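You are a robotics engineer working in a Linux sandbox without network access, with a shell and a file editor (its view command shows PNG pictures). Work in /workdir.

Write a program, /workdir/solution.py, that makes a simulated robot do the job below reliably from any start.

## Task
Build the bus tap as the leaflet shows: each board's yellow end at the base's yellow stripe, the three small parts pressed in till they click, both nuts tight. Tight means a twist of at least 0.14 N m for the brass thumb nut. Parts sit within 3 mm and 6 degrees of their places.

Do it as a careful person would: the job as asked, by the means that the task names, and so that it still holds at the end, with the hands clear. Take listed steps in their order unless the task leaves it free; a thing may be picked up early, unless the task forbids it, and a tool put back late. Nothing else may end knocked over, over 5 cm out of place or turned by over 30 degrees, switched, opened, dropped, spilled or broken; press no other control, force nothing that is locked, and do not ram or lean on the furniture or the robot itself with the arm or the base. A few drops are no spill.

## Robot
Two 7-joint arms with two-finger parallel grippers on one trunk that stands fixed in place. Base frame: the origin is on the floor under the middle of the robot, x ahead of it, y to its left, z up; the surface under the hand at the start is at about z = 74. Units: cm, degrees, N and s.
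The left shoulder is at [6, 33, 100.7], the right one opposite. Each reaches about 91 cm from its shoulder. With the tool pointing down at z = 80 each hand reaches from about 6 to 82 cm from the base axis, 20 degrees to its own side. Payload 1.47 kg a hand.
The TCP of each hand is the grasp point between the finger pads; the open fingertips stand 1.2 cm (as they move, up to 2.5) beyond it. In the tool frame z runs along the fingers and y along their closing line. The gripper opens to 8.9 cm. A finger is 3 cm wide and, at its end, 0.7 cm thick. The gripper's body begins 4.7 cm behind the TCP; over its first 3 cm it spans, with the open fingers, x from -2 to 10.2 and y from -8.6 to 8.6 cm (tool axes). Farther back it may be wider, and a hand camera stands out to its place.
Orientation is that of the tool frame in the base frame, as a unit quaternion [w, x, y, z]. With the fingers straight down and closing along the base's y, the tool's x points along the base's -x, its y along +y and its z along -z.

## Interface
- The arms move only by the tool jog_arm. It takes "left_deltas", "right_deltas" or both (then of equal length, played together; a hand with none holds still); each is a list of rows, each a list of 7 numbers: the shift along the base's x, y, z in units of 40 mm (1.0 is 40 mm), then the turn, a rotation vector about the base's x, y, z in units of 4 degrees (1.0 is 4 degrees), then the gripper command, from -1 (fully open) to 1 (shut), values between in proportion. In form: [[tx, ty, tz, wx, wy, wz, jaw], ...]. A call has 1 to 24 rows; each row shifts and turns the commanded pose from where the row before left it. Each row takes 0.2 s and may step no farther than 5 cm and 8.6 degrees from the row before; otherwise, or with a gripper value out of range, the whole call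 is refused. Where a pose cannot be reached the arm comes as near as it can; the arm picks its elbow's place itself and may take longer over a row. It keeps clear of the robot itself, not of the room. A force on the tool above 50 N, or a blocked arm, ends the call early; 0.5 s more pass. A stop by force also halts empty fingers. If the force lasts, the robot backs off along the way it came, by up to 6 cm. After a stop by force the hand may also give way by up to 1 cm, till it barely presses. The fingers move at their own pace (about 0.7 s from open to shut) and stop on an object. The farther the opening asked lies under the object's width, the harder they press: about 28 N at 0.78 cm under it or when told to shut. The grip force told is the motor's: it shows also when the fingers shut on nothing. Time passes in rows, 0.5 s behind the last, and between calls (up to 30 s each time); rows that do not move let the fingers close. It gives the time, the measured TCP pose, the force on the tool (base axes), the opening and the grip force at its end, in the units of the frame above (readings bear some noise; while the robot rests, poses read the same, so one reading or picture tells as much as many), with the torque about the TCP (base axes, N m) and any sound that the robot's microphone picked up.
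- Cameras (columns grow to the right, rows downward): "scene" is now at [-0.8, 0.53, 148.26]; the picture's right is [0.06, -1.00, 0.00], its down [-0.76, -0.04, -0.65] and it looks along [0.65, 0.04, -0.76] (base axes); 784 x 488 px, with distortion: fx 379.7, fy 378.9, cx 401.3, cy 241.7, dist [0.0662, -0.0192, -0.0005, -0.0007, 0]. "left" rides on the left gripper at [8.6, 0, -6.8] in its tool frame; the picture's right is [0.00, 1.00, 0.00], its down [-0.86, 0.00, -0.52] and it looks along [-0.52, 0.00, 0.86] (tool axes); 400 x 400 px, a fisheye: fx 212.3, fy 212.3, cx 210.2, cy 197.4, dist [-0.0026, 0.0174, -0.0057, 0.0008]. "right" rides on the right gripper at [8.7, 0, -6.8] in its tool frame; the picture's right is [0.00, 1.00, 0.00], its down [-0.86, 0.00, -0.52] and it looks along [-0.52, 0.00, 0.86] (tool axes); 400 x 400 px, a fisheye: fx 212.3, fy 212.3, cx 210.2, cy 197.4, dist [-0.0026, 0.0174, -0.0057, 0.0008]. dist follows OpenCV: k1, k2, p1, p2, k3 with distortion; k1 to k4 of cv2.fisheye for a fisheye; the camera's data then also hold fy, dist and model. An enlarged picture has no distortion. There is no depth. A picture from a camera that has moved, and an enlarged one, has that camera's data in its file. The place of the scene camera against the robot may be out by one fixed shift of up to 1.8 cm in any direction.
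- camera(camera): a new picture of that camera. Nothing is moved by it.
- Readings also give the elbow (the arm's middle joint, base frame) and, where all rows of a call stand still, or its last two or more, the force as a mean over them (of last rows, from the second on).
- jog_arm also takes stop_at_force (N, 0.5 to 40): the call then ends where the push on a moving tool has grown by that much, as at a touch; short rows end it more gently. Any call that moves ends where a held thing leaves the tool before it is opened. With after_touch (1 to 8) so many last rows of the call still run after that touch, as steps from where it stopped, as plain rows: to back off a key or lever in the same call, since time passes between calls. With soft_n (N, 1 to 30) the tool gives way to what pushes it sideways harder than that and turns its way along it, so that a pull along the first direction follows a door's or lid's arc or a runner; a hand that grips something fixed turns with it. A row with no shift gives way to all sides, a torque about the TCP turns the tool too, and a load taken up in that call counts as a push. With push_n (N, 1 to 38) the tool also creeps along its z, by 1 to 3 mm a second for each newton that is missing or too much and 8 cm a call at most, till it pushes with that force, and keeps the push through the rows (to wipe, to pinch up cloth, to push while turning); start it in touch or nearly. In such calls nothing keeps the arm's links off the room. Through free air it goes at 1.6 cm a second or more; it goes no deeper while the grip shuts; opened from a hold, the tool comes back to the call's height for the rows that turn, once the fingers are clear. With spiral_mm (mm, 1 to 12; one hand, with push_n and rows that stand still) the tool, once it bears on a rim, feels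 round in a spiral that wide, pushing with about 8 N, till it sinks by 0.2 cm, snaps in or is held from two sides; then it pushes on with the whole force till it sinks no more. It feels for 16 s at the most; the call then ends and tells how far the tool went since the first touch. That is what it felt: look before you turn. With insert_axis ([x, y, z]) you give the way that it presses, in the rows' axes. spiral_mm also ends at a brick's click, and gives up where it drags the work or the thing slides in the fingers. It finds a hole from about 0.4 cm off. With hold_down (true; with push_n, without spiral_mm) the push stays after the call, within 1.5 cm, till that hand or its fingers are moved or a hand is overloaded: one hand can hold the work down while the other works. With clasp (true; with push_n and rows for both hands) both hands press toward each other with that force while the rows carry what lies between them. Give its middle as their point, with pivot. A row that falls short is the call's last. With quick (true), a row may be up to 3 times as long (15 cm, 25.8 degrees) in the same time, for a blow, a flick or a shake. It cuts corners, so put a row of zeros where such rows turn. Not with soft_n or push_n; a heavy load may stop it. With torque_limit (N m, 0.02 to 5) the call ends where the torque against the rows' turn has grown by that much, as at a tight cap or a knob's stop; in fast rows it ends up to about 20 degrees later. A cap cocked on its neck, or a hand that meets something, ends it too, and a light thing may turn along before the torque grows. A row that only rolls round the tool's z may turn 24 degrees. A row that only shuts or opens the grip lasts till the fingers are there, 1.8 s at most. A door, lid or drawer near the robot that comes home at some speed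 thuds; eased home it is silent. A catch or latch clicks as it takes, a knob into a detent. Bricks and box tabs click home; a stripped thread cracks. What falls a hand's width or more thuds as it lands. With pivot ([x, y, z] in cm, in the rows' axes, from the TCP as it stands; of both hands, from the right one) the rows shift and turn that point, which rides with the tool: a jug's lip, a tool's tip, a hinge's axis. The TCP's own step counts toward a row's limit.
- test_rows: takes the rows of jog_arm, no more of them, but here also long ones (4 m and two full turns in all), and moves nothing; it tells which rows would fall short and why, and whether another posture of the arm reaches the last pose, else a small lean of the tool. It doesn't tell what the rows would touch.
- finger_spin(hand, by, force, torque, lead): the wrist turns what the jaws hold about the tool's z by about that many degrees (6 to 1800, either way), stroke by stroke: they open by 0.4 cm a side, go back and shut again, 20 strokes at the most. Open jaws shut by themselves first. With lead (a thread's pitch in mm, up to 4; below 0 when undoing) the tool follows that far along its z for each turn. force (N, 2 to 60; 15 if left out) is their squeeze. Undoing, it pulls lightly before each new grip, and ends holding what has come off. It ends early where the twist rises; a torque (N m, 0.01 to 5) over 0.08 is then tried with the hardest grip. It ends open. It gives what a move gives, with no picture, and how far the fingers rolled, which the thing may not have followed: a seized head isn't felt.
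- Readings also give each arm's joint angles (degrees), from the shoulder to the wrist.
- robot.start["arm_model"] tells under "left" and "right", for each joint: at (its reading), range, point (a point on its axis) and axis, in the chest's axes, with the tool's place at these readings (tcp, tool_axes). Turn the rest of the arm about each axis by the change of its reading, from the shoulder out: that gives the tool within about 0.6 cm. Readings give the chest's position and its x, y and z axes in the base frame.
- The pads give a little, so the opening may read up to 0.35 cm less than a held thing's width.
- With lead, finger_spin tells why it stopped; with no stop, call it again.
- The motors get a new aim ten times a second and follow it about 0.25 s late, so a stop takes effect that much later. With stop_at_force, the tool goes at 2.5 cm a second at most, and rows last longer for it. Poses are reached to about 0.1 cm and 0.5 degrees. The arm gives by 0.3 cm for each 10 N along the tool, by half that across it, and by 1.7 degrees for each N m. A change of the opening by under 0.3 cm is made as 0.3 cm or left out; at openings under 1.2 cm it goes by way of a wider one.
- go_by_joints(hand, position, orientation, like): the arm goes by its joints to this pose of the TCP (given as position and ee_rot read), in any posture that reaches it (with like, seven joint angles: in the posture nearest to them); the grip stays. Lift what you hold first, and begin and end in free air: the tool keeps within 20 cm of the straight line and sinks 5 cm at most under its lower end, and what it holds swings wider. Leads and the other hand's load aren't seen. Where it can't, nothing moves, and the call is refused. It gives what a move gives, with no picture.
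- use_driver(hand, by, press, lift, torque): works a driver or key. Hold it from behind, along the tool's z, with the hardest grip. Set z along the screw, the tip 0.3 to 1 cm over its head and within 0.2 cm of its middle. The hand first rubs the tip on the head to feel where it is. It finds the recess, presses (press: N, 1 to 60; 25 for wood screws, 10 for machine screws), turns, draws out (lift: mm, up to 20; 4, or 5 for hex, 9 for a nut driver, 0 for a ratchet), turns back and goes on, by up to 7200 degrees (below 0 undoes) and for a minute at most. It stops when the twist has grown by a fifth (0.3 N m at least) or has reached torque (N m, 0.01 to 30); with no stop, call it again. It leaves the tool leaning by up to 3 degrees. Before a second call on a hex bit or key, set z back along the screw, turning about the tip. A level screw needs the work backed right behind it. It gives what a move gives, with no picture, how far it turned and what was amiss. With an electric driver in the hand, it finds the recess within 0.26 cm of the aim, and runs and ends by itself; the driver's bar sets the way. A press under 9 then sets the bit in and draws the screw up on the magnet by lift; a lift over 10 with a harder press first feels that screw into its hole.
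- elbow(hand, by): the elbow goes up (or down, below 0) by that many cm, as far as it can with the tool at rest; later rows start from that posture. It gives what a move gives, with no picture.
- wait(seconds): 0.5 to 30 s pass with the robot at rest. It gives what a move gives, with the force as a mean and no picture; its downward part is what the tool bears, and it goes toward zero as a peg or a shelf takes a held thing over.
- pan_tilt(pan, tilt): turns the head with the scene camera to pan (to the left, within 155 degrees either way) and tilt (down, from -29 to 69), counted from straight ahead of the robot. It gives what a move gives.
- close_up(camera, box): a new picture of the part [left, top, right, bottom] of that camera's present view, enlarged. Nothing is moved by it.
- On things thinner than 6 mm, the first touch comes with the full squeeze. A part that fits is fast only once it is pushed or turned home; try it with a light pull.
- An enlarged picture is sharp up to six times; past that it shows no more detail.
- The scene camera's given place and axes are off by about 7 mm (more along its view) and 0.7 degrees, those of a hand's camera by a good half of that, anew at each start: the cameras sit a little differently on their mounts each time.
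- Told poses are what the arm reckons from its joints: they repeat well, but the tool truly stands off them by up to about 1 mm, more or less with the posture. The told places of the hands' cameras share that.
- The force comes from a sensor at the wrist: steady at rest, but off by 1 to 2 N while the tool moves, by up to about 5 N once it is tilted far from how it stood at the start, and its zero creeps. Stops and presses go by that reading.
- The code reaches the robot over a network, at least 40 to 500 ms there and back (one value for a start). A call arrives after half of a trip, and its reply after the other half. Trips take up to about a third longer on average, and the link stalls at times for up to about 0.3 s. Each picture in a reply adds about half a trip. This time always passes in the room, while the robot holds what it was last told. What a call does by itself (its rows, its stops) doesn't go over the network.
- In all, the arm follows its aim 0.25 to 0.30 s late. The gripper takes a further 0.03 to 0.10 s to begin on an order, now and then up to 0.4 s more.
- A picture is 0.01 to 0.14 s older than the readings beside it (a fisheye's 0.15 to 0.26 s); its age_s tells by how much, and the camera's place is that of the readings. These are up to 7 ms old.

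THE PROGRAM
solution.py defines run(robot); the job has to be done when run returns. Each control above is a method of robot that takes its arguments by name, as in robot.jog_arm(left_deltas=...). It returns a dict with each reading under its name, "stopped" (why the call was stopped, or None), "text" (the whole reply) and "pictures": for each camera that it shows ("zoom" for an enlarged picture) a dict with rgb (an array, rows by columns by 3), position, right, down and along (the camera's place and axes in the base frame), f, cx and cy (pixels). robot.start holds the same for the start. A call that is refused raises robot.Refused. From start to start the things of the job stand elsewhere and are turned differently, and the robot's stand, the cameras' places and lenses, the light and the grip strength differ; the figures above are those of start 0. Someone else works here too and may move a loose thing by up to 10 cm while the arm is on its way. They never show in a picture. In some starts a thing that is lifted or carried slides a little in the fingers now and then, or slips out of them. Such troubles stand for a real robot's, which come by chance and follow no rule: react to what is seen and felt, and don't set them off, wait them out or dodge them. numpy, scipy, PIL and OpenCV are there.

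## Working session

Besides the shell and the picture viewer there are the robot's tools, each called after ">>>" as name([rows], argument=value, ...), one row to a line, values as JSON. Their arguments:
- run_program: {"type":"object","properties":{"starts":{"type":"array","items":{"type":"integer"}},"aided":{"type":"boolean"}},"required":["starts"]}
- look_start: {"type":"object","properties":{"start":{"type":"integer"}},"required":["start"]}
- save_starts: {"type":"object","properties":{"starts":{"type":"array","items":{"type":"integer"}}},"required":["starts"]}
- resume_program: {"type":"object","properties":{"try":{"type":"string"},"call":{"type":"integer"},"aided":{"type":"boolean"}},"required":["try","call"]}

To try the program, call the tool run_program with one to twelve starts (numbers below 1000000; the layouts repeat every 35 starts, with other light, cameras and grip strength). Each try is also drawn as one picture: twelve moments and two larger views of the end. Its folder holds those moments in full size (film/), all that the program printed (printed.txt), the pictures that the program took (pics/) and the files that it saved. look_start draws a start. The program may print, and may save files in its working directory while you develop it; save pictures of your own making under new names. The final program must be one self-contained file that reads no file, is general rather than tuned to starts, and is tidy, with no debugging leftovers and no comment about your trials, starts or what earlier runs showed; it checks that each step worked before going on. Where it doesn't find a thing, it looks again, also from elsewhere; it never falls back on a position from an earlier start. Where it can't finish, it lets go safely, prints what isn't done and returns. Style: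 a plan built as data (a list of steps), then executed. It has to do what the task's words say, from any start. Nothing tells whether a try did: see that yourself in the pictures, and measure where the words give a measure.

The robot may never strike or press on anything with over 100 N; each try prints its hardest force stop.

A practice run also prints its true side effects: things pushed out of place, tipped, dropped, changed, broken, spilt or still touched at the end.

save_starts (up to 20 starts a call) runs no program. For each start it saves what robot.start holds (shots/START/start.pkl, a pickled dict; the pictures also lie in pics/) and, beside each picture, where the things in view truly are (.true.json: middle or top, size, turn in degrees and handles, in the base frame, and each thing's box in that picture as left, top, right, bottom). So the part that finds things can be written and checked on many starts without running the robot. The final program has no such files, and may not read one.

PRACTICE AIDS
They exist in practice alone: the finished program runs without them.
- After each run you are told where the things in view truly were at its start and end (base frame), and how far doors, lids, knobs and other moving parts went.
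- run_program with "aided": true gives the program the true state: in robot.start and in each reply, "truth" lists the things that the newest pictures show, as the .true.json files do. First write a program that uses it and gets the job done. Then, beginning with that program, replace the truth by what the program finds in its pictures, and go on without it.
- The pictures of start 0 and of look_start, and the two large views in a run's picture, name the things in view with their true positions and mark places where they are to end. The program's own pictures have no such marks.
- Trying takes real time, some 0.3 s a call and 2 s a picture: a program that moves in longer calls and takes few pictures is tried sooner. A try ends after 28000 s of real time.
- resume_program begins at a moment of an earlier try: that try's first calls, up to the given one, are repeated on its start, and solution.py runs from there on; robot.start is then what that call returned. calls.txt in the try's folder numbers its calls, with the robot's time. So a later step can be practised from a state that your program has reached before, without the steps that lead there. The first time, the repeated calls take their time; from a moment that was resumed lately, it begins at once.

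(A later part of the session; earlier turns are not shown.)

View /tmp/g.png

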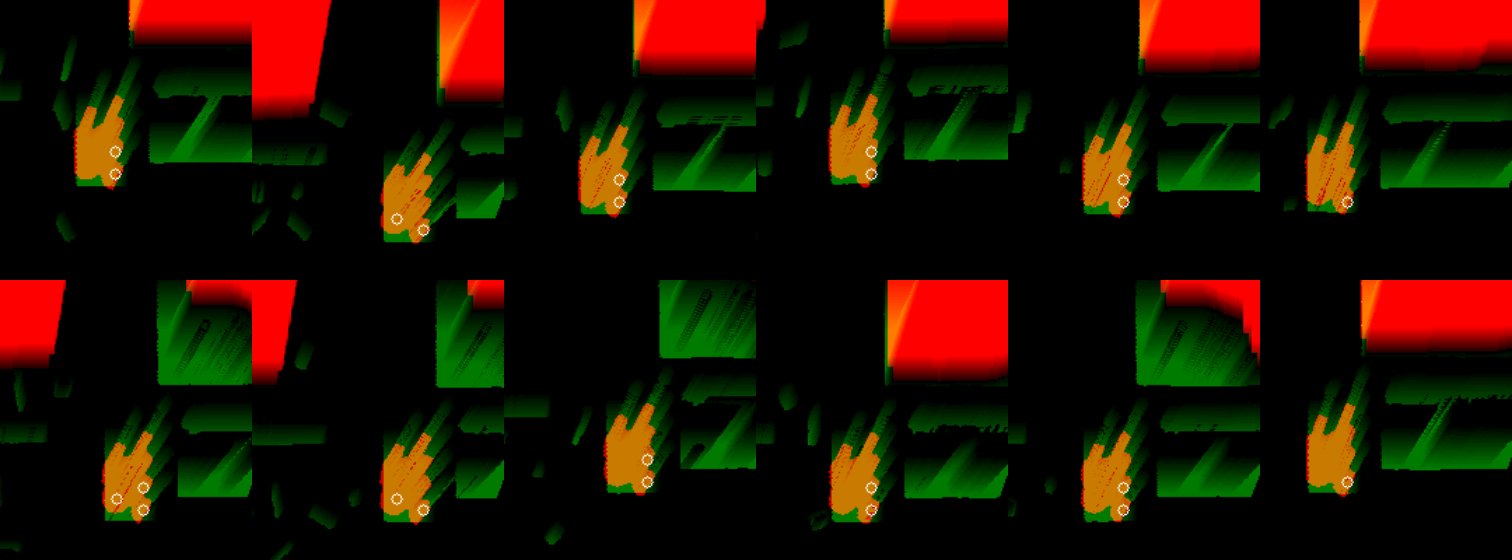

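```bash
cd /workdir; wc -l src/*.py dev/*; cat src/a_geometry.py src/b_shape.py
```

```text
    88 src/a_geometry.py
   128 src/b_shape.py
   174 src/c_parts.py
   375 src/d_vision.py
   271 src/e_hand.py
   200 src/f_table.py
   153 src/g_grips.py
   462 src/h_job.py
    53 dev/bench.py
   146 dev/geo.py
    14 dev/grid.py
    40 dev/lib0.py
   106 dev/lib1.py
     5 dev/make.sh
    26 dev/off.py
    31 dev/rec.py
     2 dev/sub.py
    14 dev/survey_tail.py
    15 dev/t1.py
    17 dev/t2.py
    91 dev/trace.py
  2411 total
"""Builds the bus tap: three boards, three plugs, four spacers and two nuts on a base.

Things are found by colour in the head camera and then measured by fitting their
edges in enlarged hand-camera pictures.  Lengths are in cm and angles in degrees;
a pose is a 4 x 4 matrix in the robot's base frame.
"""
import copy
import functools
import itertools
from dataclasses import dataclass

import cv2
import numpy as np
from scipy import ndimage, optimize
from scipy.spatial.transform import Rotation

X, Y, Z = np.eye(3)


class Trouble(Exception):
    """A step did not work out."""


# ---------------------------------------------------------------- poses

def frame(rotation=None, place=(0, 0, 0)):
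    pose = np.eye(4)
    if rotation is not None:
        pose[:3, :3] = rotation
    pose[:3, 3] = place
    return pose


def shift(x=0.0, y=0.0, z=0.0):
    return frame(place=(x, y, z))


def turn(axis, degrees):
    return frame(cv2.Rodrigues(np.asarray(axis, float) * np.radians(degrees))[0])


def inverse(pose):
    return frame(pose[:3, :3].T, -pose[:3, :3].T @ pose[:3, 3])


def apply(pose, points):
    return np.asarray(points, float) @ pose[:3, :3].T + pose[:3, 3]


def nudge(step):
    """The pose of a small rotation vector (radians) and a shift."""
    return frame(cv2.Rodrigues(np.array(step[:3], float))[0], step[3:])


def as_step(pose):
    return np.r_[Rotation.from_matrix(pose[:3, :3]).as_rotvec(), pose[:3, 3]]


def gap(a, b):
    """The distance and the angle between two poses."""
    step = as_step(inverse(a) @ b)
    return np.linalg.norm(step[3:]), np.degrees(np.linalg.norm(step[:3]))


def unit(vectors):
    vectors = np.asarray(vectors, float)
    return vectors / (np.linalg.norm(vectors, axis=-1, keepdims=True) + 1e-12)


def swing(a, b):
    """The smallest turn that takes direction a to direction b."""
    a, b = unit(a), unit(b)
    axis = np.cross(a, b)
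    if np.linalg.norm(axis) < 1e-6:
        axis = np.cross(a, Y if abs(a[0]) > 0.9 else X)
    return turn(unit(axis), angle_between(a, b))


def angle_between(a, b):
    return np.degrees(np.arccos(np.clip(unit(a) @ unit(b), -1, 1)))


def turned_in_place(rotation, pose, centre=None):
    """The pose turned about a point (its own origin by default), in base axes."""
    centre = pose[:3, 3] if centre is None else centre
    return shift(*centre) @ rotation @ shift(*-centre) @ pose


# ---------------------------------------------------------------- shapes

def oblong(x0, x1, y0, y1):
    return np.array([[x0, y0], [x1, y0], [x1, y1], [x0, y1]], float)


def ring(x, y, radius, sides=24, start=0.0):
    angles = np.radians(start) + np.arange(sides) * 2 * np.pi / sides
    return np.column_stack([x + radius * np.cos(angles), y + radius * np.sin(angles)])


class Shape:
    """A rigid thing: convex solids, sample points on its edges, and coloured spots."""

    PLANES = 10

    def __init__(self, step=0.2):
        self.step = step
        self.edges = np.zeros((0, 14))     # point, tangent, two face normals, rounding, smooth
        self.planes = np.zeros((0, self.PLANES, 4))
        self.corners = np.zeros((0, 3))
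        self.spots = np.zeros((0, 6))      # point, normal
        self.colours = np.zeros(0, "U8")

    def edge(self, a, b, one, two, rounding=0.0, smooth=False):
        a, b = np.asarray(a, float), np.asarray(b, float)
        count = max(1, int(np.linalg.norm(b - a) / self.step + 0.37))
        points = a + (np.arange(count)[:, None] + 0.5) / count * (b - a)
        rest = np.tile(np.r_[unit(b - a), one, two, rounding, smooth], (count, 1))
        self.edges = np.vstack([self.edges, np.hstack([points, rest])])

    def mark(self, outline, z, side=1):
        """An outline drawn on a face that looks up (or down, with side -1)."""
        for a, b in zip(outline, np.roll(outline, -1, 0)):
            self.edge([*a, z], [*b, z], side * Z, side * Z)

    def solid(self, outline, z0, z1):
        """A prism that hides what lies behind it."""
        outline = outline[::-(-len(outline) // (self.PLANES - 2))]
        sides = np.roll(outline, -1, 0) - outline
        normals = unit(sides[:, ::-1] * [1, -1])
        planes = np.tile([0, 0, 1, z1], (self.PLANES, 1)).astype(float)
        planes[1] = [0, 0, -1, -z0]
        planes[2:2 + len(outline), :2] = normals
        planes[2:2 + len(outline), 2] = 0
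        planes[2:2 + len(outline), 3] = (normals * outline).sum(1)
        self.planes = np.concatenate([self.planes, planes[None]])
        self.corners = np.vstack([self.corners, [[*p, z] for p in outline for z in (z0, z1)]])

    def prism(self, outline, z0, z1, rounding=0.0, top=True, foot=True):
        """A solid prism with its edges; one of many sides counts as a cylinder."""
        sides = np.roll(outline, -1, 0) - outline
        normals = np.column_stack([unit(sides[:, ::-1] * [1, -1]), np.zeros(len(outline))])
        before = np.roll(normals, 1, 0)
        inward = (normals + before) / (1 + (normals * before).sum(1, keepdims=True))
        core = outline - rounding * inward[:, :2]
        low, high = z0 + rounding, z1 - rounding
        self.solid(outline - 0.4 * rounding * inward[:, :2], z0 + 0.4 * rounding, z1 - 0.4 * rounding)
        for a, b, normal, other in zip(core, np.roll(core, -1, 0), normals, before):
            self.edge([*a, low], [*a, high], normal, other, rounding, len(outline) > 8)
            if top:
                self.edge([*a, high], [*b, high], normal, Z, rounding)
            if foot:
                self.edge([*a, low], [*b, low], normal, -Z, rounding)

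    def paint(self, colour, xs, ys, zs, normal):
        """Spots of a colour on a grid, on a face with that normal."""
        spots = [[*p, *normal] for p in itertools.product(xs, ys, zs)]
        self.spots = np.vstack([self.spots, spots])
        self.colours = np.r_[self.colours, [colour] * len(spots)]

    def paint_box(self, colour, low, high, count=3):
        spans = [np.linspace(a + 0.15, b - 0.15, count) for a, b in zip(low, high)]
        for axis, (side, level) in itertools.product(range(3), ((-1, low), (1, high))):
            grid = [[level[axis]] if k == axis else spans[k] for k in range(3)]
            self.paint(colour, *grid, side * np.eye(3)[axis])

    def moved(self, pose):
        other, rotation = Shape(self.step), frame(pose[:3, :3])
        other.edges = np.hstack([apply(pose, self.edges[:, :3]),
                                 *(apply(rotation, self.edges[:, k:k + 3]) for k in (3, 6, 9)),
                                 self.edges[:, 12:]])
        normals = apply(rotation, self.planes[..., :3])
        other.planes = np.dstack([normals, self.planes[..., 3] + normals @ pose[:3, 3]])
        other.corners = apply(pose, self.corners)
        other.spots = np.hstack([apply(pose, self.spots[:, :3]), apply(rotation, self.spots[:, 3:])])
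        other.colours = self.colours
        return other

    def __add__(self, other):
        both = Shape(self.step)
        for name in ("edges", "planes", "corners", "spots", "colours"):
            setattr(both, name, np.concatenate([getattr(self, name), getattr(other, name)]))
        return both

    def hides(self, points, eye, margin=-0.015):
        """Which points lie behind a solid (grown by the margin), seen from the eye."""
        normals = self.planes[..., :3].reshape(-1, 3).T
        size = (len(points), *self.planes.shape[:2])
        room = self.planes[..., 3] + margin - (points @ normals).reshape(size)
        rate = ((eye - points) @ normals).reshape(size) + 1e-9
        enter = np.where(rate < 0, room / rate, 0).max(2, initial=0)
        leave = np.where(rate > 0, room / rate, 1).min(2, initial=1)
        return (enter < leave).any(1)

    def tops(self, places):
        """How high the solids reach over these (x, y) places."""
        room = self.planes[..., 3] - np.einsum("nk,spk->nsp", places, self.planes[..., :2])
        slope = self.planes[..., 2] + 1e-9
        high = np.where(slope > 0, room / slope, np.inf).min(2)
        low = np.where(slope < 0, room / slope, -np.inf).max(2)
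        return np.where(low < high, high, 0).max(1)

    def outline(self, eye):
        """The edge points that the eye sees, and their tangents."""
        edges = self.edges
        sight = unit(eye - edges[:, :3])
        one, two = (sight * edges[:, 6:9]).sum(1), (sight * edges[:, 9:12]).sum(1)
        rim = (one > 0) != (two > 0)
        shown = rim | ((np.minimum(one, two) > 0.15) & (edges[:, 13] == 0))
        edges, rim, one, two = edges[shown], rim[shown], one[shown], two[shown]
        outward = unit(np.where(rim, abs(two), 1)[:, None] * edges[:, 6:9]
                       + np.where(rim, abs(one), 1)[:, None] * edges[:, 9:12])
        points = edges[:, :3] + edges[:, 12:13] * outward
        seen = ~self.hides(points, eye)
        return points[seen], edges[seen, 3:6]
```

```bash
cd /workdir; cat src/c_parts.py src/d_vision.py
```

```text
# ---------------------------------------------------------------- the kit

PLATE, STANDOFF, BOARD, SPACER = 1.0, 0.6, 0.16, 2.4      # thicknesses and heights
POST_X, POST_Y = 4.3, 2.0
TALL_POST, SHORT_POST = 7.0, 6.4
NUT_PITCH = 0.8                                           # mm
POSTS = list(itertools.product((-POST_X, POST_X), (-POST_Y, POST_Y)))
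MODULE_X, PURPLE_X = 1.7, 1.5                             # the sockets' places along their boards
SOCKET_TOP = 0.98                                         # over a board's underside

# The lettering on a module reads from its long nose to its short one.
LETTERING = {
    "red": """......###..##.##..#.###..###.......
              ......##....#.#...#.##..#..##......
              ......#.#...###...#..####...#......
              ......#.#...###...#.#.####.##......
              ......##.....#....#..##..###.......""",
    "blue": """........###......#....#....#.......
               ......#######...###...##...#.......
               ......##...##..####...###..#.......
               ......##.......####...###..#.......
               ......##.......##.##..######.......
               ......##......######..#..###.......
               ......##...##.#######.#..###.......
               .......#####..##...##.#...##.......
               ........###........................""",
}


def base_shape():
    """The origin lies on the plate, between the posts; the yellow stripe is at -x."""
    shape = Shape(0.25)
    shape.solid(oblong(-7.45, 7.45, -4.45, 4.45), -PLATE, 0)
    shape.mark(oblong(-7.33, 7.33, -4.34, 4.34), 0)
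    shape.mark(oblong(-7.31, -5.78, -3.99, 3.99), 0)
    for x, y in POSTS:
        top, taper, tip = (TALL_POST, 0.1, 0.154) if x * y > 0 else (SHORT_POST, 0.4, 0.09)
        shape.prism(ring(x, y, 0.517, 6, 30), 0, STANDOFF)
        shape.prism(ring(x, y, 0.238, 16), STANDOFF, top - taper, top=False, foot=False)
        shape.mark(ring(x, y, tip, 8), top)
    shape.paint("yellow", [-6.9, -6.2], np.linspace(-3.6, 3.6, 10), [0], Z)
    shape.paint("grey", np.linspace(-3, 6.8, 6), np.linspace(-3, 3.9, 5), [0], Z)
    return shape


def board_shape(colour):
    """The origin lies on the underside, between the holes; the yellow end is at -x."""
    shape = Shape(0.2)
    shape.prism(oblong(-5.62, 5.0, -2.8, 2.8), 0, BOARD)
    shape.edge([-4.97, -2.8, BOARD], [-4.97, 2.8, BOARD], Z, Z)
    for x, y in POSTS:
        shape.mark(ring(x, y, 0.315, 12), BOARD)
    shape.paint("yellow", [-5.3], np.linspace(-2.5, 2.5, 12), [BOARD], Z)
    shape.paint(colour, [-4.6, -3.6, 3.7, 4.6], [-1.2, -0.4, 0.4, 1.2], [BOARD], Z)
    shape.paint(colour, np.linspace(-3, 3, 6), [-2.55, 2.55], [BOARD], Z)
    if colour == "dark":
        for x in (-MODULE_X, MODULE_X):
            shape.prism(oblong(x - 1.505, x + 1.385, -0.64, 0.64), BOARD, SOCKET_TOP, foot=False)
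            shape.mark(oblong(x - 1.365, x + 0.065, -0.5, 0.5), SOCKET_TOP)
            shape.mark(oblong(x + 0.385, x + 1.245, -0.5, 0.5), SOCKET_TOP)
            shape.paint("white", x + np.linspace(-1.3, 1.3, 4), [-0.55, 0.55], [SOCKET_TOP], Z)
    elif colour == "green":
        shape.prism(oblong(0.43, 2.55, -0.64, 0.64), BOARD, SOCKET_TOP)
        shape.mark(oblong(0.57, 2.41, -0.5, 0.5), SOCKET_TOP)
        shape.paint("dark", np.linspace(0.6, 2.4, 4), [-0.45, 0.45], [SOCKET_TOP], Z)
    else:
        shape.prism(oblong(-1.48, 1.48, -0.56, 0.56), BOARD, 1.5)
        for x in (-1, 0, 1):
            shape.mark(ring(x, 0, 0.26, 8), 1.5)
        shape.paint("green", np.linspace(-1.3, 1.3, 6), [-0.4, 0.4], [1.5], Z)
    return shape


def plug_shape(colour, length, width, noses):
    shape = Shape(length / 22)
    low, high = [-length / 2, -width / 2, -0.3], [length / 2, width / 2, 1.0]
    shape.prism(oblong(low[0], high[0], low[1], high[1]), -0.3, 1.0, rounding=0.08)
    shape.paint_box(colour, low, high)
    for x0, x1 in noses:
        shape.prism(oblong(x0, x1, -0.36, 0.36), -1.0, -0.3, top=False, rounding=0.03)
        shape.paint_box("dark", [x0, -0.36, -1.0], [x1, 0.36, -0.3], 2)
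    return shape


def spacer_shape():
    shape = Shape(0.15)
    top = SPACER / 2
    for y in (-POST_Y, POST_Y):
        shape.prism(ring(0, y, 0.59), -top, top)
        for side in (-1, 1):
            shape.mark(ring(0, y, 0.428, 12), side * top, side)
            shape.paint("dark", [-0.1, 0.1], [y - 0.1, y + 0.1], [side * top], side * Z)
    shape.prism(oblong(-0.47, 0.47, -1.55, 1.55), -top, top, rounding=0.05)
    edges = shape.edges
    shape.edges = edges[(abs(abs(edges[:, 1]) - 1.5) > 0.11) | (abs(edges[:, 0]) > 0.38)]
    shape.paint_box("white", [-0.47, -1.4, -top], [0.47, 1.4, top], 4)
    return shape


def nut_shape():
    shape = Shape(0.15)
    shape.prism(ring(0, 0, 1.03), -0.7, 0.7)
    for side in (-1, 1):
        shape.mark(ring(0, 0, 0.28, 12), 0.7 * side, side)
        shape.paint("brass", [-0.55, 0.55], [-0.55, 0, 0.55], [0.7 * side], side * Z)
        shape.paint("dark", [-0.06, 0.06], [-0.06, 0.06], [0.7 * side], side * Z)
    for x, y in ring(0, 0, 1.03, 8):
        shape.paint("brass", [x], [y], [0.3], unit([x, y, 0]))
    return shape


@dataclass(eq=False)
class Kind:
    """A kind of part."""
    name: str
    shape: Shape
    colour: str                      # what it is noticed by
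    holds: tuple = ()                # (closing axis, low corner, high corner); it is fitted by the first
    rests: tuple = (Z,)              # which of its axes may point up when it lies about
    twins: tuple = (np.eye(4),)      # turns that leave it the same
    ledge: float = 0.0               # how high over its underside the fingertips have to stay
    round: bool = False              # whether its turn about its own z is of no account

    def __post_init__(self):
        self.size = np.ptp(self.shape.corners, axis=0).max()

    def height(self, up):
        """How high its origin is when it rests with that axis up."""
        return -(self.shape.corners @ up).min()

    def resting(self, level, step, ups=None):
        """Its poses when it rests at that level, turned in steps of so many degrees."""
        poses = []
        for up in ups or self.rests:
            alike = sum(np.allclose(apply(twin, up), up) for twin in self.twins)
            poses += [shift(z=level + self.height(up)) @ turn(Z, yaw) @ swing(up, Z)
                      for yaw in np.arange(0, 360 / alike, step)]
        return poses

    def tidied(self, pose):
        """Of the poses that look the same, the one with a resting axis most nearly up; and that axis."""
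        if self.round:
            pose = pose @ turn(Z, np.degrees(np.arctan2(pose[2, 1], pose[2, 0])))
        return max(((pose @ twin, up) for twin in self.twins for up in self.rests),
                   key=lambda pair: pair[0][2, :3] @ pair[1])


def board_kind(name, colour, noticed_by, x0, x1, half_width, top):
    block = [x0, -half_width, BOARD], [x1, half_width, top]
    return Kind(name, board_shape(colour), noticed_by, ((Y, *block), (X, *block)), ledge=BOARD + 0.05)


def plug_kind(name, colour, length, width, noses, twins=(np.eye(4),)):
    low, high = [-length / 2, -width / 2, -0.3], [length / 2, width / 2, 1.0]
    return Kind(name, plug_shape(colour, length, width, noses), colour,
                ((Y, low, high), (X, low, high)), (Z, Y, -Y, X, -X, -Z), twins)


MODULE_NOSES = ((-1.16, -0.1), (0.56, 1.11))

BASE = Kind("base", base_shape(), "yellow")
BLACK = board_kind("black board", "dark", "yellow", -3.21, 3.09, 0.64, SOCKET_TOP)
GREEN = board_kind("green board", "green", "green", 0.43, 2.55, 0.64, SOCKET_TOP)
BROWN = board_kind("brown board", "brown", "green", -1.48, 1.48, 0.56, 1.5)
BLUE = plug_kind("blue module", "blue", 2.8, 2.0, MODULE_NOSES)
RED = plug_kind("red module", "red", 2.8, 2.0, MODULE_NOSES)
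PURPLE = plug_kind("purple plug", "purple", 2.0, 1.3, ((-0.72, 0.72),), (np.eye(4), turn(Z, 180)))
BAR = Kind("spacer", spacer_shape(), "white",
           ((Y, [-0.5, -2.59, -0.5], [0.5, 2.59, 1.2]), (X, [-0.48, -1.5, -0.9], [0.48, 1.5, 1.2])),
           (Z, X), (np.eye(4), *(turn(axis, 180) for axis in (X, Y, Z))))
NUT = Kind("nut", nut_shape(), "brass", ((Y, [-0.9, -1.03, -0.7], [0.9, 1.03, 0.7]),), (Z, X),
           tuple(turn(Z, yaw) @ turn(X, flip) for flip in (0, 180) for yaw in range(0, 360, 30)), round=True)


# ---------------------------------------------------------------- vision

# hue, how far it may be off, least saturation
HUES = {"red": (1, 14, 0.45), "blue": (221, 12, 0.5), "purple": (272, 26, 0.33),
        "yellow": (44, 10, 0.47), "brass": (43, 12, 0.47), "brown": (29, 11, 0.47),
        "green": (134, 17, 0.3), "teal": (185, 13, 0.45)}
BINS = 8


def ramp(value, low, high):
    return np.clip((value - low) / (high - low), 0, 1)


def orthonormal(matrix):
    left, _, right = np.linalg.svd(matrix)
    return left @ right


def told_pose(picture):
    axes = np.column_stack([picture["right"], picture["down"], picture["along"]])
    return frame(orthonormal(axes), picture["position"])


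def whitened(rgb, white):
    """The picture without the colour cast that this white shows."""
    return np.clip(rgb * (np.mean(white) / np.asarray(white)), 0, 255).astype(np.uint8)


class View:
    """An undistorted picture, with the pose of its camera and what stood in its way."""

    def __init__(self, rgb, focal, centre, told, correction, screen=None, level=None):
        self.rgb, self.focal, self.centre = rgb, focal, np.asarray(centre, float)
        self.told, self.correction, self.screen = told, correction, screen
        self.size = np.array(rgb.shape[1::-1])
        self.smooth = cv2.GaussianBlur(rgb.astype(np.float32), (0, 0), 0.7)
        self.hsv = cv2.cvtColor(self.smooth / 255, cv2.COLOR_RGB2HSV)
        self.level = level or float(np.percentile(self.hsv[::4, ::4, 2], 70))
        self.tints = {}

    @property
    def pose(self):
        return self.told @ self.correction

    @property
    def eye(self):
        return self.pose[:3, 3]

    def project(self, points):
        local = apply(inverse(self.pose), points)
        return self.centre + self.focal * local[..., :2] / np.maximum(local[..., 2:], 0.1)

    def on_level(self, pixels, z):
        """Where the rays through these pixels meet the height z."""
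        flat = (np.asarray(pixels, float) - self.centre) / self.focal
        rays = np.concatenate([flat, np.ones_like(flat[..., :1])], -1) @ self.pose[:3, :3].T
        return self.eye + rays * (z - self.eye[2]) / np.minimum(rays[..., 2:], -0.05)

    def scale(self, point):
        """Pixels per cm at that point."""
        return self.focal / max(apply(inverse(self.pose), point)[2], 1.0)

    def inside(self, pixels, margin=0):
        return ((pixels >= margin) & (pixels <= self.size - 1 - margin)).all(-1)

    def patch(self, point, radius, scale):
        """The part round a point, resampled to that many pixels per cm."""
        factor, half = scale / self.scale(point), int(radius * scale)
        offset = half - factor * self.project(point)
        rgb = cv2.GaussianBlur(self.rgb, (0, 0), 0.4 / factor) if factor < 0.8 else self.rgb
        rgb = cv2.warpAffine(rgb, np.c_[factor * np.eye(2), offset], (2 * half + 1, 2 * half + 1),
                             borderMode=cv2.BORDER_REPLICATE)
        return View(rgb, self.focal * factor, self.centre * factor + offset, self.told,
                    self.correction, self.screen, self.level)

    def past(self, shape):
        """The same view, knowing that this shape is in the way as well."""
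        view = copy.copy(self)
        view.screen = shape if self.screen is None else self.screen + shape
        return view

    def tint(self, colour):
        """For each pixel, from 0 to 1, how well it has that colour."""
        if colour not in self.tints:
            hue, saturation, value = np.moveaxis(self.hsv, -1, 0)
            value = value / self.level
            if colour == "dark":
                match = ramp(value, 0.62, 0.42) * ramp(saturation * value, 0.3, 0.2)
            elif colour == "white":
                match = ramp(saturation, 0.27, 0.18) * ramp(value, 0.7, 0.95)
            elif colour == "grey":
                match = ramp(saturation, 0.27, 0.18) * ramp(value, 0.3, 0.45)
            else:
                middle, width, least = HUES[colour]
                match = (ramp(abs((hue - middle + 180) % 360 - 180), 1.3 * width, 0.7 * width)
                         * ramp(saturation, least - 0.05, least + 0.05) * ramp(value, 0.08, 0.16))
            self.tints[colour] = match.astype(np.float32)
        return self.tints[colour]

    def clutter(self):
        """Which pixels show something else than the plain colours of the table and its mats."""
        light = np.log(self.smooth + 8)
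        cells = np.clip(np.rint((light[..., ::2] - light[..., 1:2]) / 0.05).astype(int) + 30, 0, 60)
        cells = cells[..., 0] * 61 + cells[..., 1]
        shares = np.bincount(cells.ravel(), minlength=61 * 61).reshape(61, 61) / cells.size
        common = ndimage.maximum_filter(ndimage.gaussian_filter(shares, 0.8), 3) > 0.004
        plain = common.ravel()[cells] & (self.hsv[..., 1] > 0.2) & (self.hsv[..., 2] > 0.3 * self.level)
        return ndimage.binary_opening(~plain, np.ones((3, 3)))

    def silhouette(self, shape, pose, margin):
        """Which pixels a shape covers, grown (or shrunk) by the margin in cm."""
        mask = np.zeros(self.rgb.shape[:2], np.uint8)
        corners = apply(pose, shape.corners)
        outline = cv2.convexHull(np.rint(self.project(corners)).astype(np.int32))
        cv2.fillConvexPoly(mask, outline, 1)
        cv2.polylines(mask, [outline], True, int(margin >= 0), max(1, int(2 * abs(margin) * self.scale(corners[0]))))
        return mask > 0

    def sample(self, image, pixels):
        pixels = np.atleast_2d(pixels).astype(np.float32)
        grid = pixels if pixels.ndim == 3 else pixels[None]
        values = cv2.remap(image, grid[..., 0], grid[..., 1], cv2.INTER_LINEAR,
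                           borderMode=cv2.BORDER_REPLICATE)
        return values if pixels.ndim == 3 else values[0]

    def sees(self, points, pixels, margin=3):
        seen = self.inside(pixels, margin)
        if self.screen is not None and seen.any():
            seen[seen] = ~self.screen.hides(points[seen], self.eye, 0.06)
        return seen

    def outline(self, shape, pose):
        """A shape's visible edge points (its own frame), their pixels and the normals there."""
        points, tangents = shape.outline(apply(inverse(pose), self.eye))
        world = apply(pose, points)
        pixels = self.project(world)
        along = self.project(apply(pose, points + 0.01 * tangents)) - pixels
        seen = self.sees(world, pixels) & (np.linalg.norm(along, axis=1) > 0.002 * self.scale(pose[:3, 3]))
        return points[seen], pixels[seen], unit(along[seen, ::-1] * [1, -1])

    def spots(self, shape, pose):
        """The pixels, colours and weights of a shape's visible spots; each colour weighs alike."""
        eye, points = apply(inverse(pose), self.eye), shape.spots[:, :3]
        facing = (unit(eye - points) * shape.spots[:, 3:]).sum(1)
        world = apply(pose, points)
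        pixels = self.project(world)
        seen = (facing > 0.25) & ~shape.hides(points, eye, -0.04) & self.sees(world, pixels, 0)
        colours, weights = shape.colours[seen], facing[seen] ** 2
        for colour in set(colours):
            weights[colours == colour] /= max(weights[colours == colour].sum(), 2.0)
        return pixels[seen], colours, weights / max(weights.sum(), 1e-6)


class Match:
    """A shape's edge points, each paired with the nearest clear edge in a view."""

    def __init__(self, view, shape, pose, reach):
        self.view = view
        self.points, pixels, self.normals = view.outline(shape, pose)
        self.offsets = self.weights = np.zeros(len(pixels))
        if len(pixels):
            self.offsets, strength = self.nearest_edges(pixels, reach)
            self.weights = np.minimum(strength / 20, 1)
        self.found = pixels + self.offsets[:, None] * self.normals

    def nearest_edges(self, pixels, reach):
        steps = np.arange(-int(reach) - 2, int(reach) + 2.1)
        lines = pixels[:, None] + steps[:, None] * self.normals[:, None]
        aside = 1.2 * (self.normals[:, ::-1] * [1, -1])[:, None]
        profile = sum(self.view.sample(self.view.smooth, lines + k * aside) for k in (-1, 0, 1)) / 3
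        slope = np.linalg.norm(profile[:, 2:] - profile[:, :-2], axis=2) / 2
        before, here, after = slope[:, :-2], slope[:, 1:-1], slope[:, 2:]
        peaks = (here >= before) & (here > after) & (here > 3)
        merit = peaks * np.sqrt(here) * np.exp(-2 * (steps[2:-2] / reach) ** 2)
        best = np.arange(len(pixels)), merit.argmax(1)
        a, b, c = before[best], here[best], after[best]
        offsets = steps[2:-2][best[1]] + 0.5 * (a - c) / np.minimum(a - 2 * b + c, -1e-6)
        return np.where(peaks[best], offsets, reach), b * peaks[best]

    def misses(self, pose):
        """The pixel errors at a pose, and their slopes for nudges of the part and the camera."""
        view = self.view
        relative = inverse(view.pose) @ pose
        local = apply(relative, self.points)
        flat = local[:, :2] / local[:, 2:]
        errors = ((self.found - view.centre - view.focal * flat) * self.normals).sum(1)
        pull = view.focal / local[:, 2:] * np.c_[self.normals, -(self.normals * flat).sum(1)]
        own = pull @ relative[:3, :3]
        return errors, np.c_[np.cross(self.points, own), own], -np.c_[np.cross(local, pull), pull]


def leeway(pose, place=(9, 9, 9), angle=(60, 60, 60), axes=np.eye(3)):
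    """A belief in a pose, within so many cm along and degrees about the given axes."""
    change = np.kron(np.eye(2), axes.T @ pose[:3, :3])
    return pose, change.T @ np.diag(np.r_[np.radians(angle), place] ** -2.0) @ change


def fit(shape, pose, views, belief=None, reach=0.3):
    """Refine a pose, which is right to within the reach (cm), by the edges in the views."""
    expected, firmness = belief or leeway(pose, (1, 1, 1), (20, 20, 20))
    scales = [view.scale(pose[:3, 3]) for view in views]
    for share in (1, 0.7, 0.45, 0.3, 0.15, 0):
        reaches = [max(2.5, share * reach * scale) for scale in scales]
        matches = [Match(view, shape, pose, pixels) for view, pixels in zip(views, reaches)]
        for softness in (0.6, 0.4, 0.25):
            normal, push = firmness.copy(), -firmness @ as_step(inverse(expected) @ pose)
            for match, pixels in zip(matches, reaches):
                errors, slopes, _ = match.misses(pose)
                weights = 0.5 * match.weights / (1 + (errors / (softness * pixels)) ** 2)
                normal += slopes.T @ (slopes * weights[:, None])
                push += slopes.T @ (errors * weights)
            pose = pose @ nudge(np.linalg.solve(normal, push))
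    return pose


def support(shape, pose, views, slack=1.2):
    """How well, from 0 to 1, the views bear out a shape's edges and its colours at a pose."""
    edges, colours = [], []
    for view in views:
        match = Match(view, shape, pose, 3 * slack)
        pixels, names, weights = view.spots(shape, pose)
        if len(match.points) < 12 or not len(pixels):
            return 0.0, 0.0
        edges.append(np.mean(ramp(match.weights, 0.1, 0.3) / (1 + (match.offsets / slack) ** 4)))
        colours.append(sum(view.sample(view.tint(name), pixels[names == name]) @ weights[names == name]
                           for name in set(names)))
    return float(np.mean(edges)), float(np.mean(colours))


def best_fit(shape, starts, views, place, angle, reaches=(0.25, 0.6)):
    """Of the fits from these starts, each within that leeway, the one that the views bear out best."""
    poses = [fit(shape, start, views, leeway(start, place, angle), reach) for start in starts for reach in reaches]
    return max(poses, key=lambda pose: support(shape, pose, views)[0])


def edge_maps(view):
    """For each direction, how clear an edge that way lies at or beside each pixel."""
    dx, dy = (cv2.Sobel(view.smooth, cv2.CV_32F, *order) / 8 for order in ((1, 0), (0, 1)))
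    xx, xy, yy = (dx * dx).sum(2), (dx * dy).sum(2), (dy * dy).sum(2)
    clear, angle = ramp(np.sqrt(xx + yy), 3, 18), 0.5 * np.arctan2(2 * xy, xx - yy)
    maps = [(clear * np.cos(angle - np.pi * k / BINS) ** 6).astype(np.float32) for k in range(BINS)]
    return [0.5 * (image + cv2.dilate(image, np.ones((3, 3), np.uint8))) for image in maps]


def slide(view, shape, poses, spread):
    """Slide each pose level, by up to the spread, to where it matches best; returns scores and poses."""
    places, size = np.array(poses)[:, :3, 3], np.linalg.norm(shape.corners, axis=1).max()
    scale, centre = np.clip(24 / size, 5.5, 16), places.mean(0)
    patch = view.patch(centre, 1.25 * (size + np.linalg.norm(places - centre, axis=1).max()) + spread + 1, scale)
    reach, names = int(np.ceil(spread * scale)), sorted(set(shape.colours))
    maps = np.pad(np.stack(edge_maps(patch) + [patch.tint(name) for name in names]),
                  ((0, 0), (reach, reach), (reach, reach)))
    windows = np.lib.stride_tricks.sliding_window_view(maps, (2 * reach + 1,) * 2, (1, 2))
    results = []
    for pose in poses:
        _, pixels, normals = patch.outline(shape, pose)
        dots, colours, weights = patch.spots(shape, pose)
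        if len(pixels) < 12 or not len(dots):
            results.append((0.0, pose))
            continue
        stride = 1 + len(pixels) // 120
        pixels, normals = pixels[::stride], normals[::stride]
        bins = np.rint(np.arctan2(normals[:, 1], normals[:, 0]) * BINS / np.pi).astype(int) % BINS
        layers = np.r_[bins, BINS + np.searchsorted(names, colours)]
        columns, rows = np.rint(np.clip(np.vstack([pixels, dots]), 0, patch.size - 1)).astype(int).T
        weights = np.r_[np.full(len(bins), 0.6 / len(bins)), 0.4 * weights].astype(np.float32)
        score = np.tensordot(weights, windows[layers, rows, columns], 1)
        offset = np.array(np.unravel_index(score.argmax(), score.shape)[::-1]) - reach
        moved = pose.copy()
        moved[:3, 3] = patch.on_level(patch.project(pose[:3, 3]) + offset, pose[2, 3])
        results.append((float(score.max()), moved))
    return results


def search(shape, poses, views, spread):
    """Slide the poses in every view and put them where the views agree; the best come first."""
    results = []
    for pose, slid in zip(poses, zip(*(slide(view, shape, poses, spread) for view in views))):
        scores, places = [score for score, _ in slid], [moved[:3, 3] for _, moved in slid]
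        rays = [unit(place - view.eye) for place, view in zip(places, views)]
        across = [np.eye(3) - np.outer(ray, ray) for ray in rays] + [0.01 * np.outer(Z, Z)]
        place = np.linalg.solve(sum(across), sum(a @ p for a, p in zip(across, [*places, pose[:3, 3]])))
        miss = sum(np.linalg.norm(a @ (p - place)) for a, p in zip(across, places))
        results.append((np.mean(scores) - 0.1 * miss, frame(pose[:3, :3], place)))
    return sorted(results, key=lambda result: -result[0])


def lettering(kind, pose, views):
    """How much better a module's top reads the right way round than the wrong way."""
    rows = np.array([[letter == "#" for letter in row] for row in LETTERING[kind.colour].split()], float)
    rows = np.pad(rows, ((2, 2), (0, 0)))
    down, across = (np.indices(rows.shape) - (np.array(rows.shape)[:, None, None] - 1) / 2) * 0.08
    points = apply(pose, np.dstack([across, -down, np.ones_like(down)]))
    lead = 0.0
    for view in views:
        if unit(view.eye - pose[:3, 3]) @ pose[:3, 2] > 0.3:
            seen = view.sample(view.smooth, view.project(points)).min(2)
            ways = [np.corrcoef(seen.ravel() + 1e-6 * across.ravel(), way.ravel())[0, 1]
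                    for way in (rows, rows[::-1, ::-1])]
            lead += ways[0] - ways[1]
    return lead


def merit(kind, pose, views):
    """How convincing, up to about 1, it is that the kind lies at the pose."""
    scores = []
    for view in views:
        seen = fit(kind.shape, pose, [view], leeway(pose, (0.05,) * 3, (0.2,) * 3), 0.12) if len(views) > 1 else pose
        edges, colours = support(kind.shape, seen, [view])
        reading = lettering(kind, seen, [view]) if kind.colour in LETTERING else 0
        scores.append(0.7 * edges + 0.3 * colours + 0.2 * reading)
    return float(np.mean(scores))


def refit(kind, pose, views, table, reach=0.2):
    """Refine the pose of a loose part; if it lies about level on the table, it is taken to."""
    pose, up = kind.tidied(fit(kind.shape, pose, views, leeway(pose, (1, 1, 0.5), (10, 10, 20)), reach))
    upward = apply(frame(pose[:3, :3]), up)
    if angle_between(upward, Z) < 1 + 12 / kind.size and kind.holds:
        level = turned_in_place(swing(upward, Z), pose)
        if abs(level[2, 3] - table - kind.height(up)) < 0.4:
            level[2, 3] = table + kind.height(up)
        pose = fit(kind.shape, pose, views, leeway(level, (1, 1, 0.1), (0.5, 0.5, 20)), 0.1)
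    return pose


def recognise(kind, views, place, table, spread):
    """The merit and the pose of the kind's best match near a place, however it rests or leans."""
    resting = [shift(*place[:2]) @ pose for pose in kind.resting(table, 10)]
    guesses = []
    for _, pose in search(kind.shape, resting, views, spread):
        if len(guesses) < 4 and all(gap(pose, other)[1] > 25 for other in guesses):
            guesses.append(pose)
    tilts = [turn([*axis, 0], tilt) for tilt in (10, 20, 30) for axis in ring(0, 0, 1, 8)]
    for pose in guesses[:3]:
        leaning = [turned_in_place(tilt, pose) for tilt in tilts]
        guesses.append(search(kind.shape, leaning, views, 0.6 + 0.1 * kind.size)[0][1])
    poses = [refit(kind, pose, views, table, 0.2 + 0.03 * kind.size) for pose in guesses]
    return max(((merit(kind, pose, views), pose) for pose in poses), key=lambda result: result[0])


def camera_correction(views, poses):
    """From where one thing seems to lie in each view: the camera's mounting error, and the true pose."""
    def errors(values):
        correction, pose = nudge(values[:6]), poses[0] @ nudge(values[6:])
        steps = [as_step(inverse(pose) @ view.told @ correction @ inverse(view.pose) @ seen)
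                 for view, seen in zip(views, poses)]
        return np.r_[(np.array(steps) / np.repeat([0.004, 0.05], 3)).ravel(), values[:6] / np.repeat([0.012, 0.4], 3)]

    values = optimize.least_squares(errors, np.zeros(12), loss="soft_l1", x_scale="jac").x
    return nudge(values[:6]), poses[0] @ nudge(values[6:])


def held_pose(kind, view, tool, expected, pivot):
    """The pose of a part between the pads, where it may have slid down or turned; None if it isn't there.

    One view shows well in which direction it lies but not how far off, so that follows from the grip.
    """
    def fitted(start, pitch):
        pose = fit(kind.shape, start, [view], leeway(start, (0.2, 0.05, 0.2), (0.3, pitch, 0.7), tool[:3, :3]), 0.2)
        return support(kind.shape, pose, [view])[0], pose

    score, seen = fitted(expected, 0.5)
    slips = [fitted(shift(z=-drop) @ turned_in_place(turn(tool[:3, 1], angle), expected, pivot), 5)
             for drop in (-0.3, 0, 0.3, 0.6) for angle in (-14, -7, 0, 7, 14)]
    score, seen = max([(score + 0.15, seen), *slips], key=lambda result: result[0])
    if kind.round:
        seen = turned_in_place(swing(expected[:3, 2], seen[:3, 2]), frame(expected[:3, :3], seen[:3, 3]))
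    towards = turned_in_place(frame(seen[:3, :3] @ expected[:3, :3].T), expected, pivot)[:3, 3] - view.eye
    ray = unit(seen[:3, 3] - view.eye)
    slid = 2 * max(0, np.linalg.norm(np.cross(towards, ray)) - 0.1)
    weighted = ray / [0.06 ** 2, 0.06 ** 2, 0.06 ** 2 + slid ** 2]
    return frame(seen[:3, :3], view.eye + ray * (weighted @ towards) / (weighted @ ray)) if score > 0.55 else None
```

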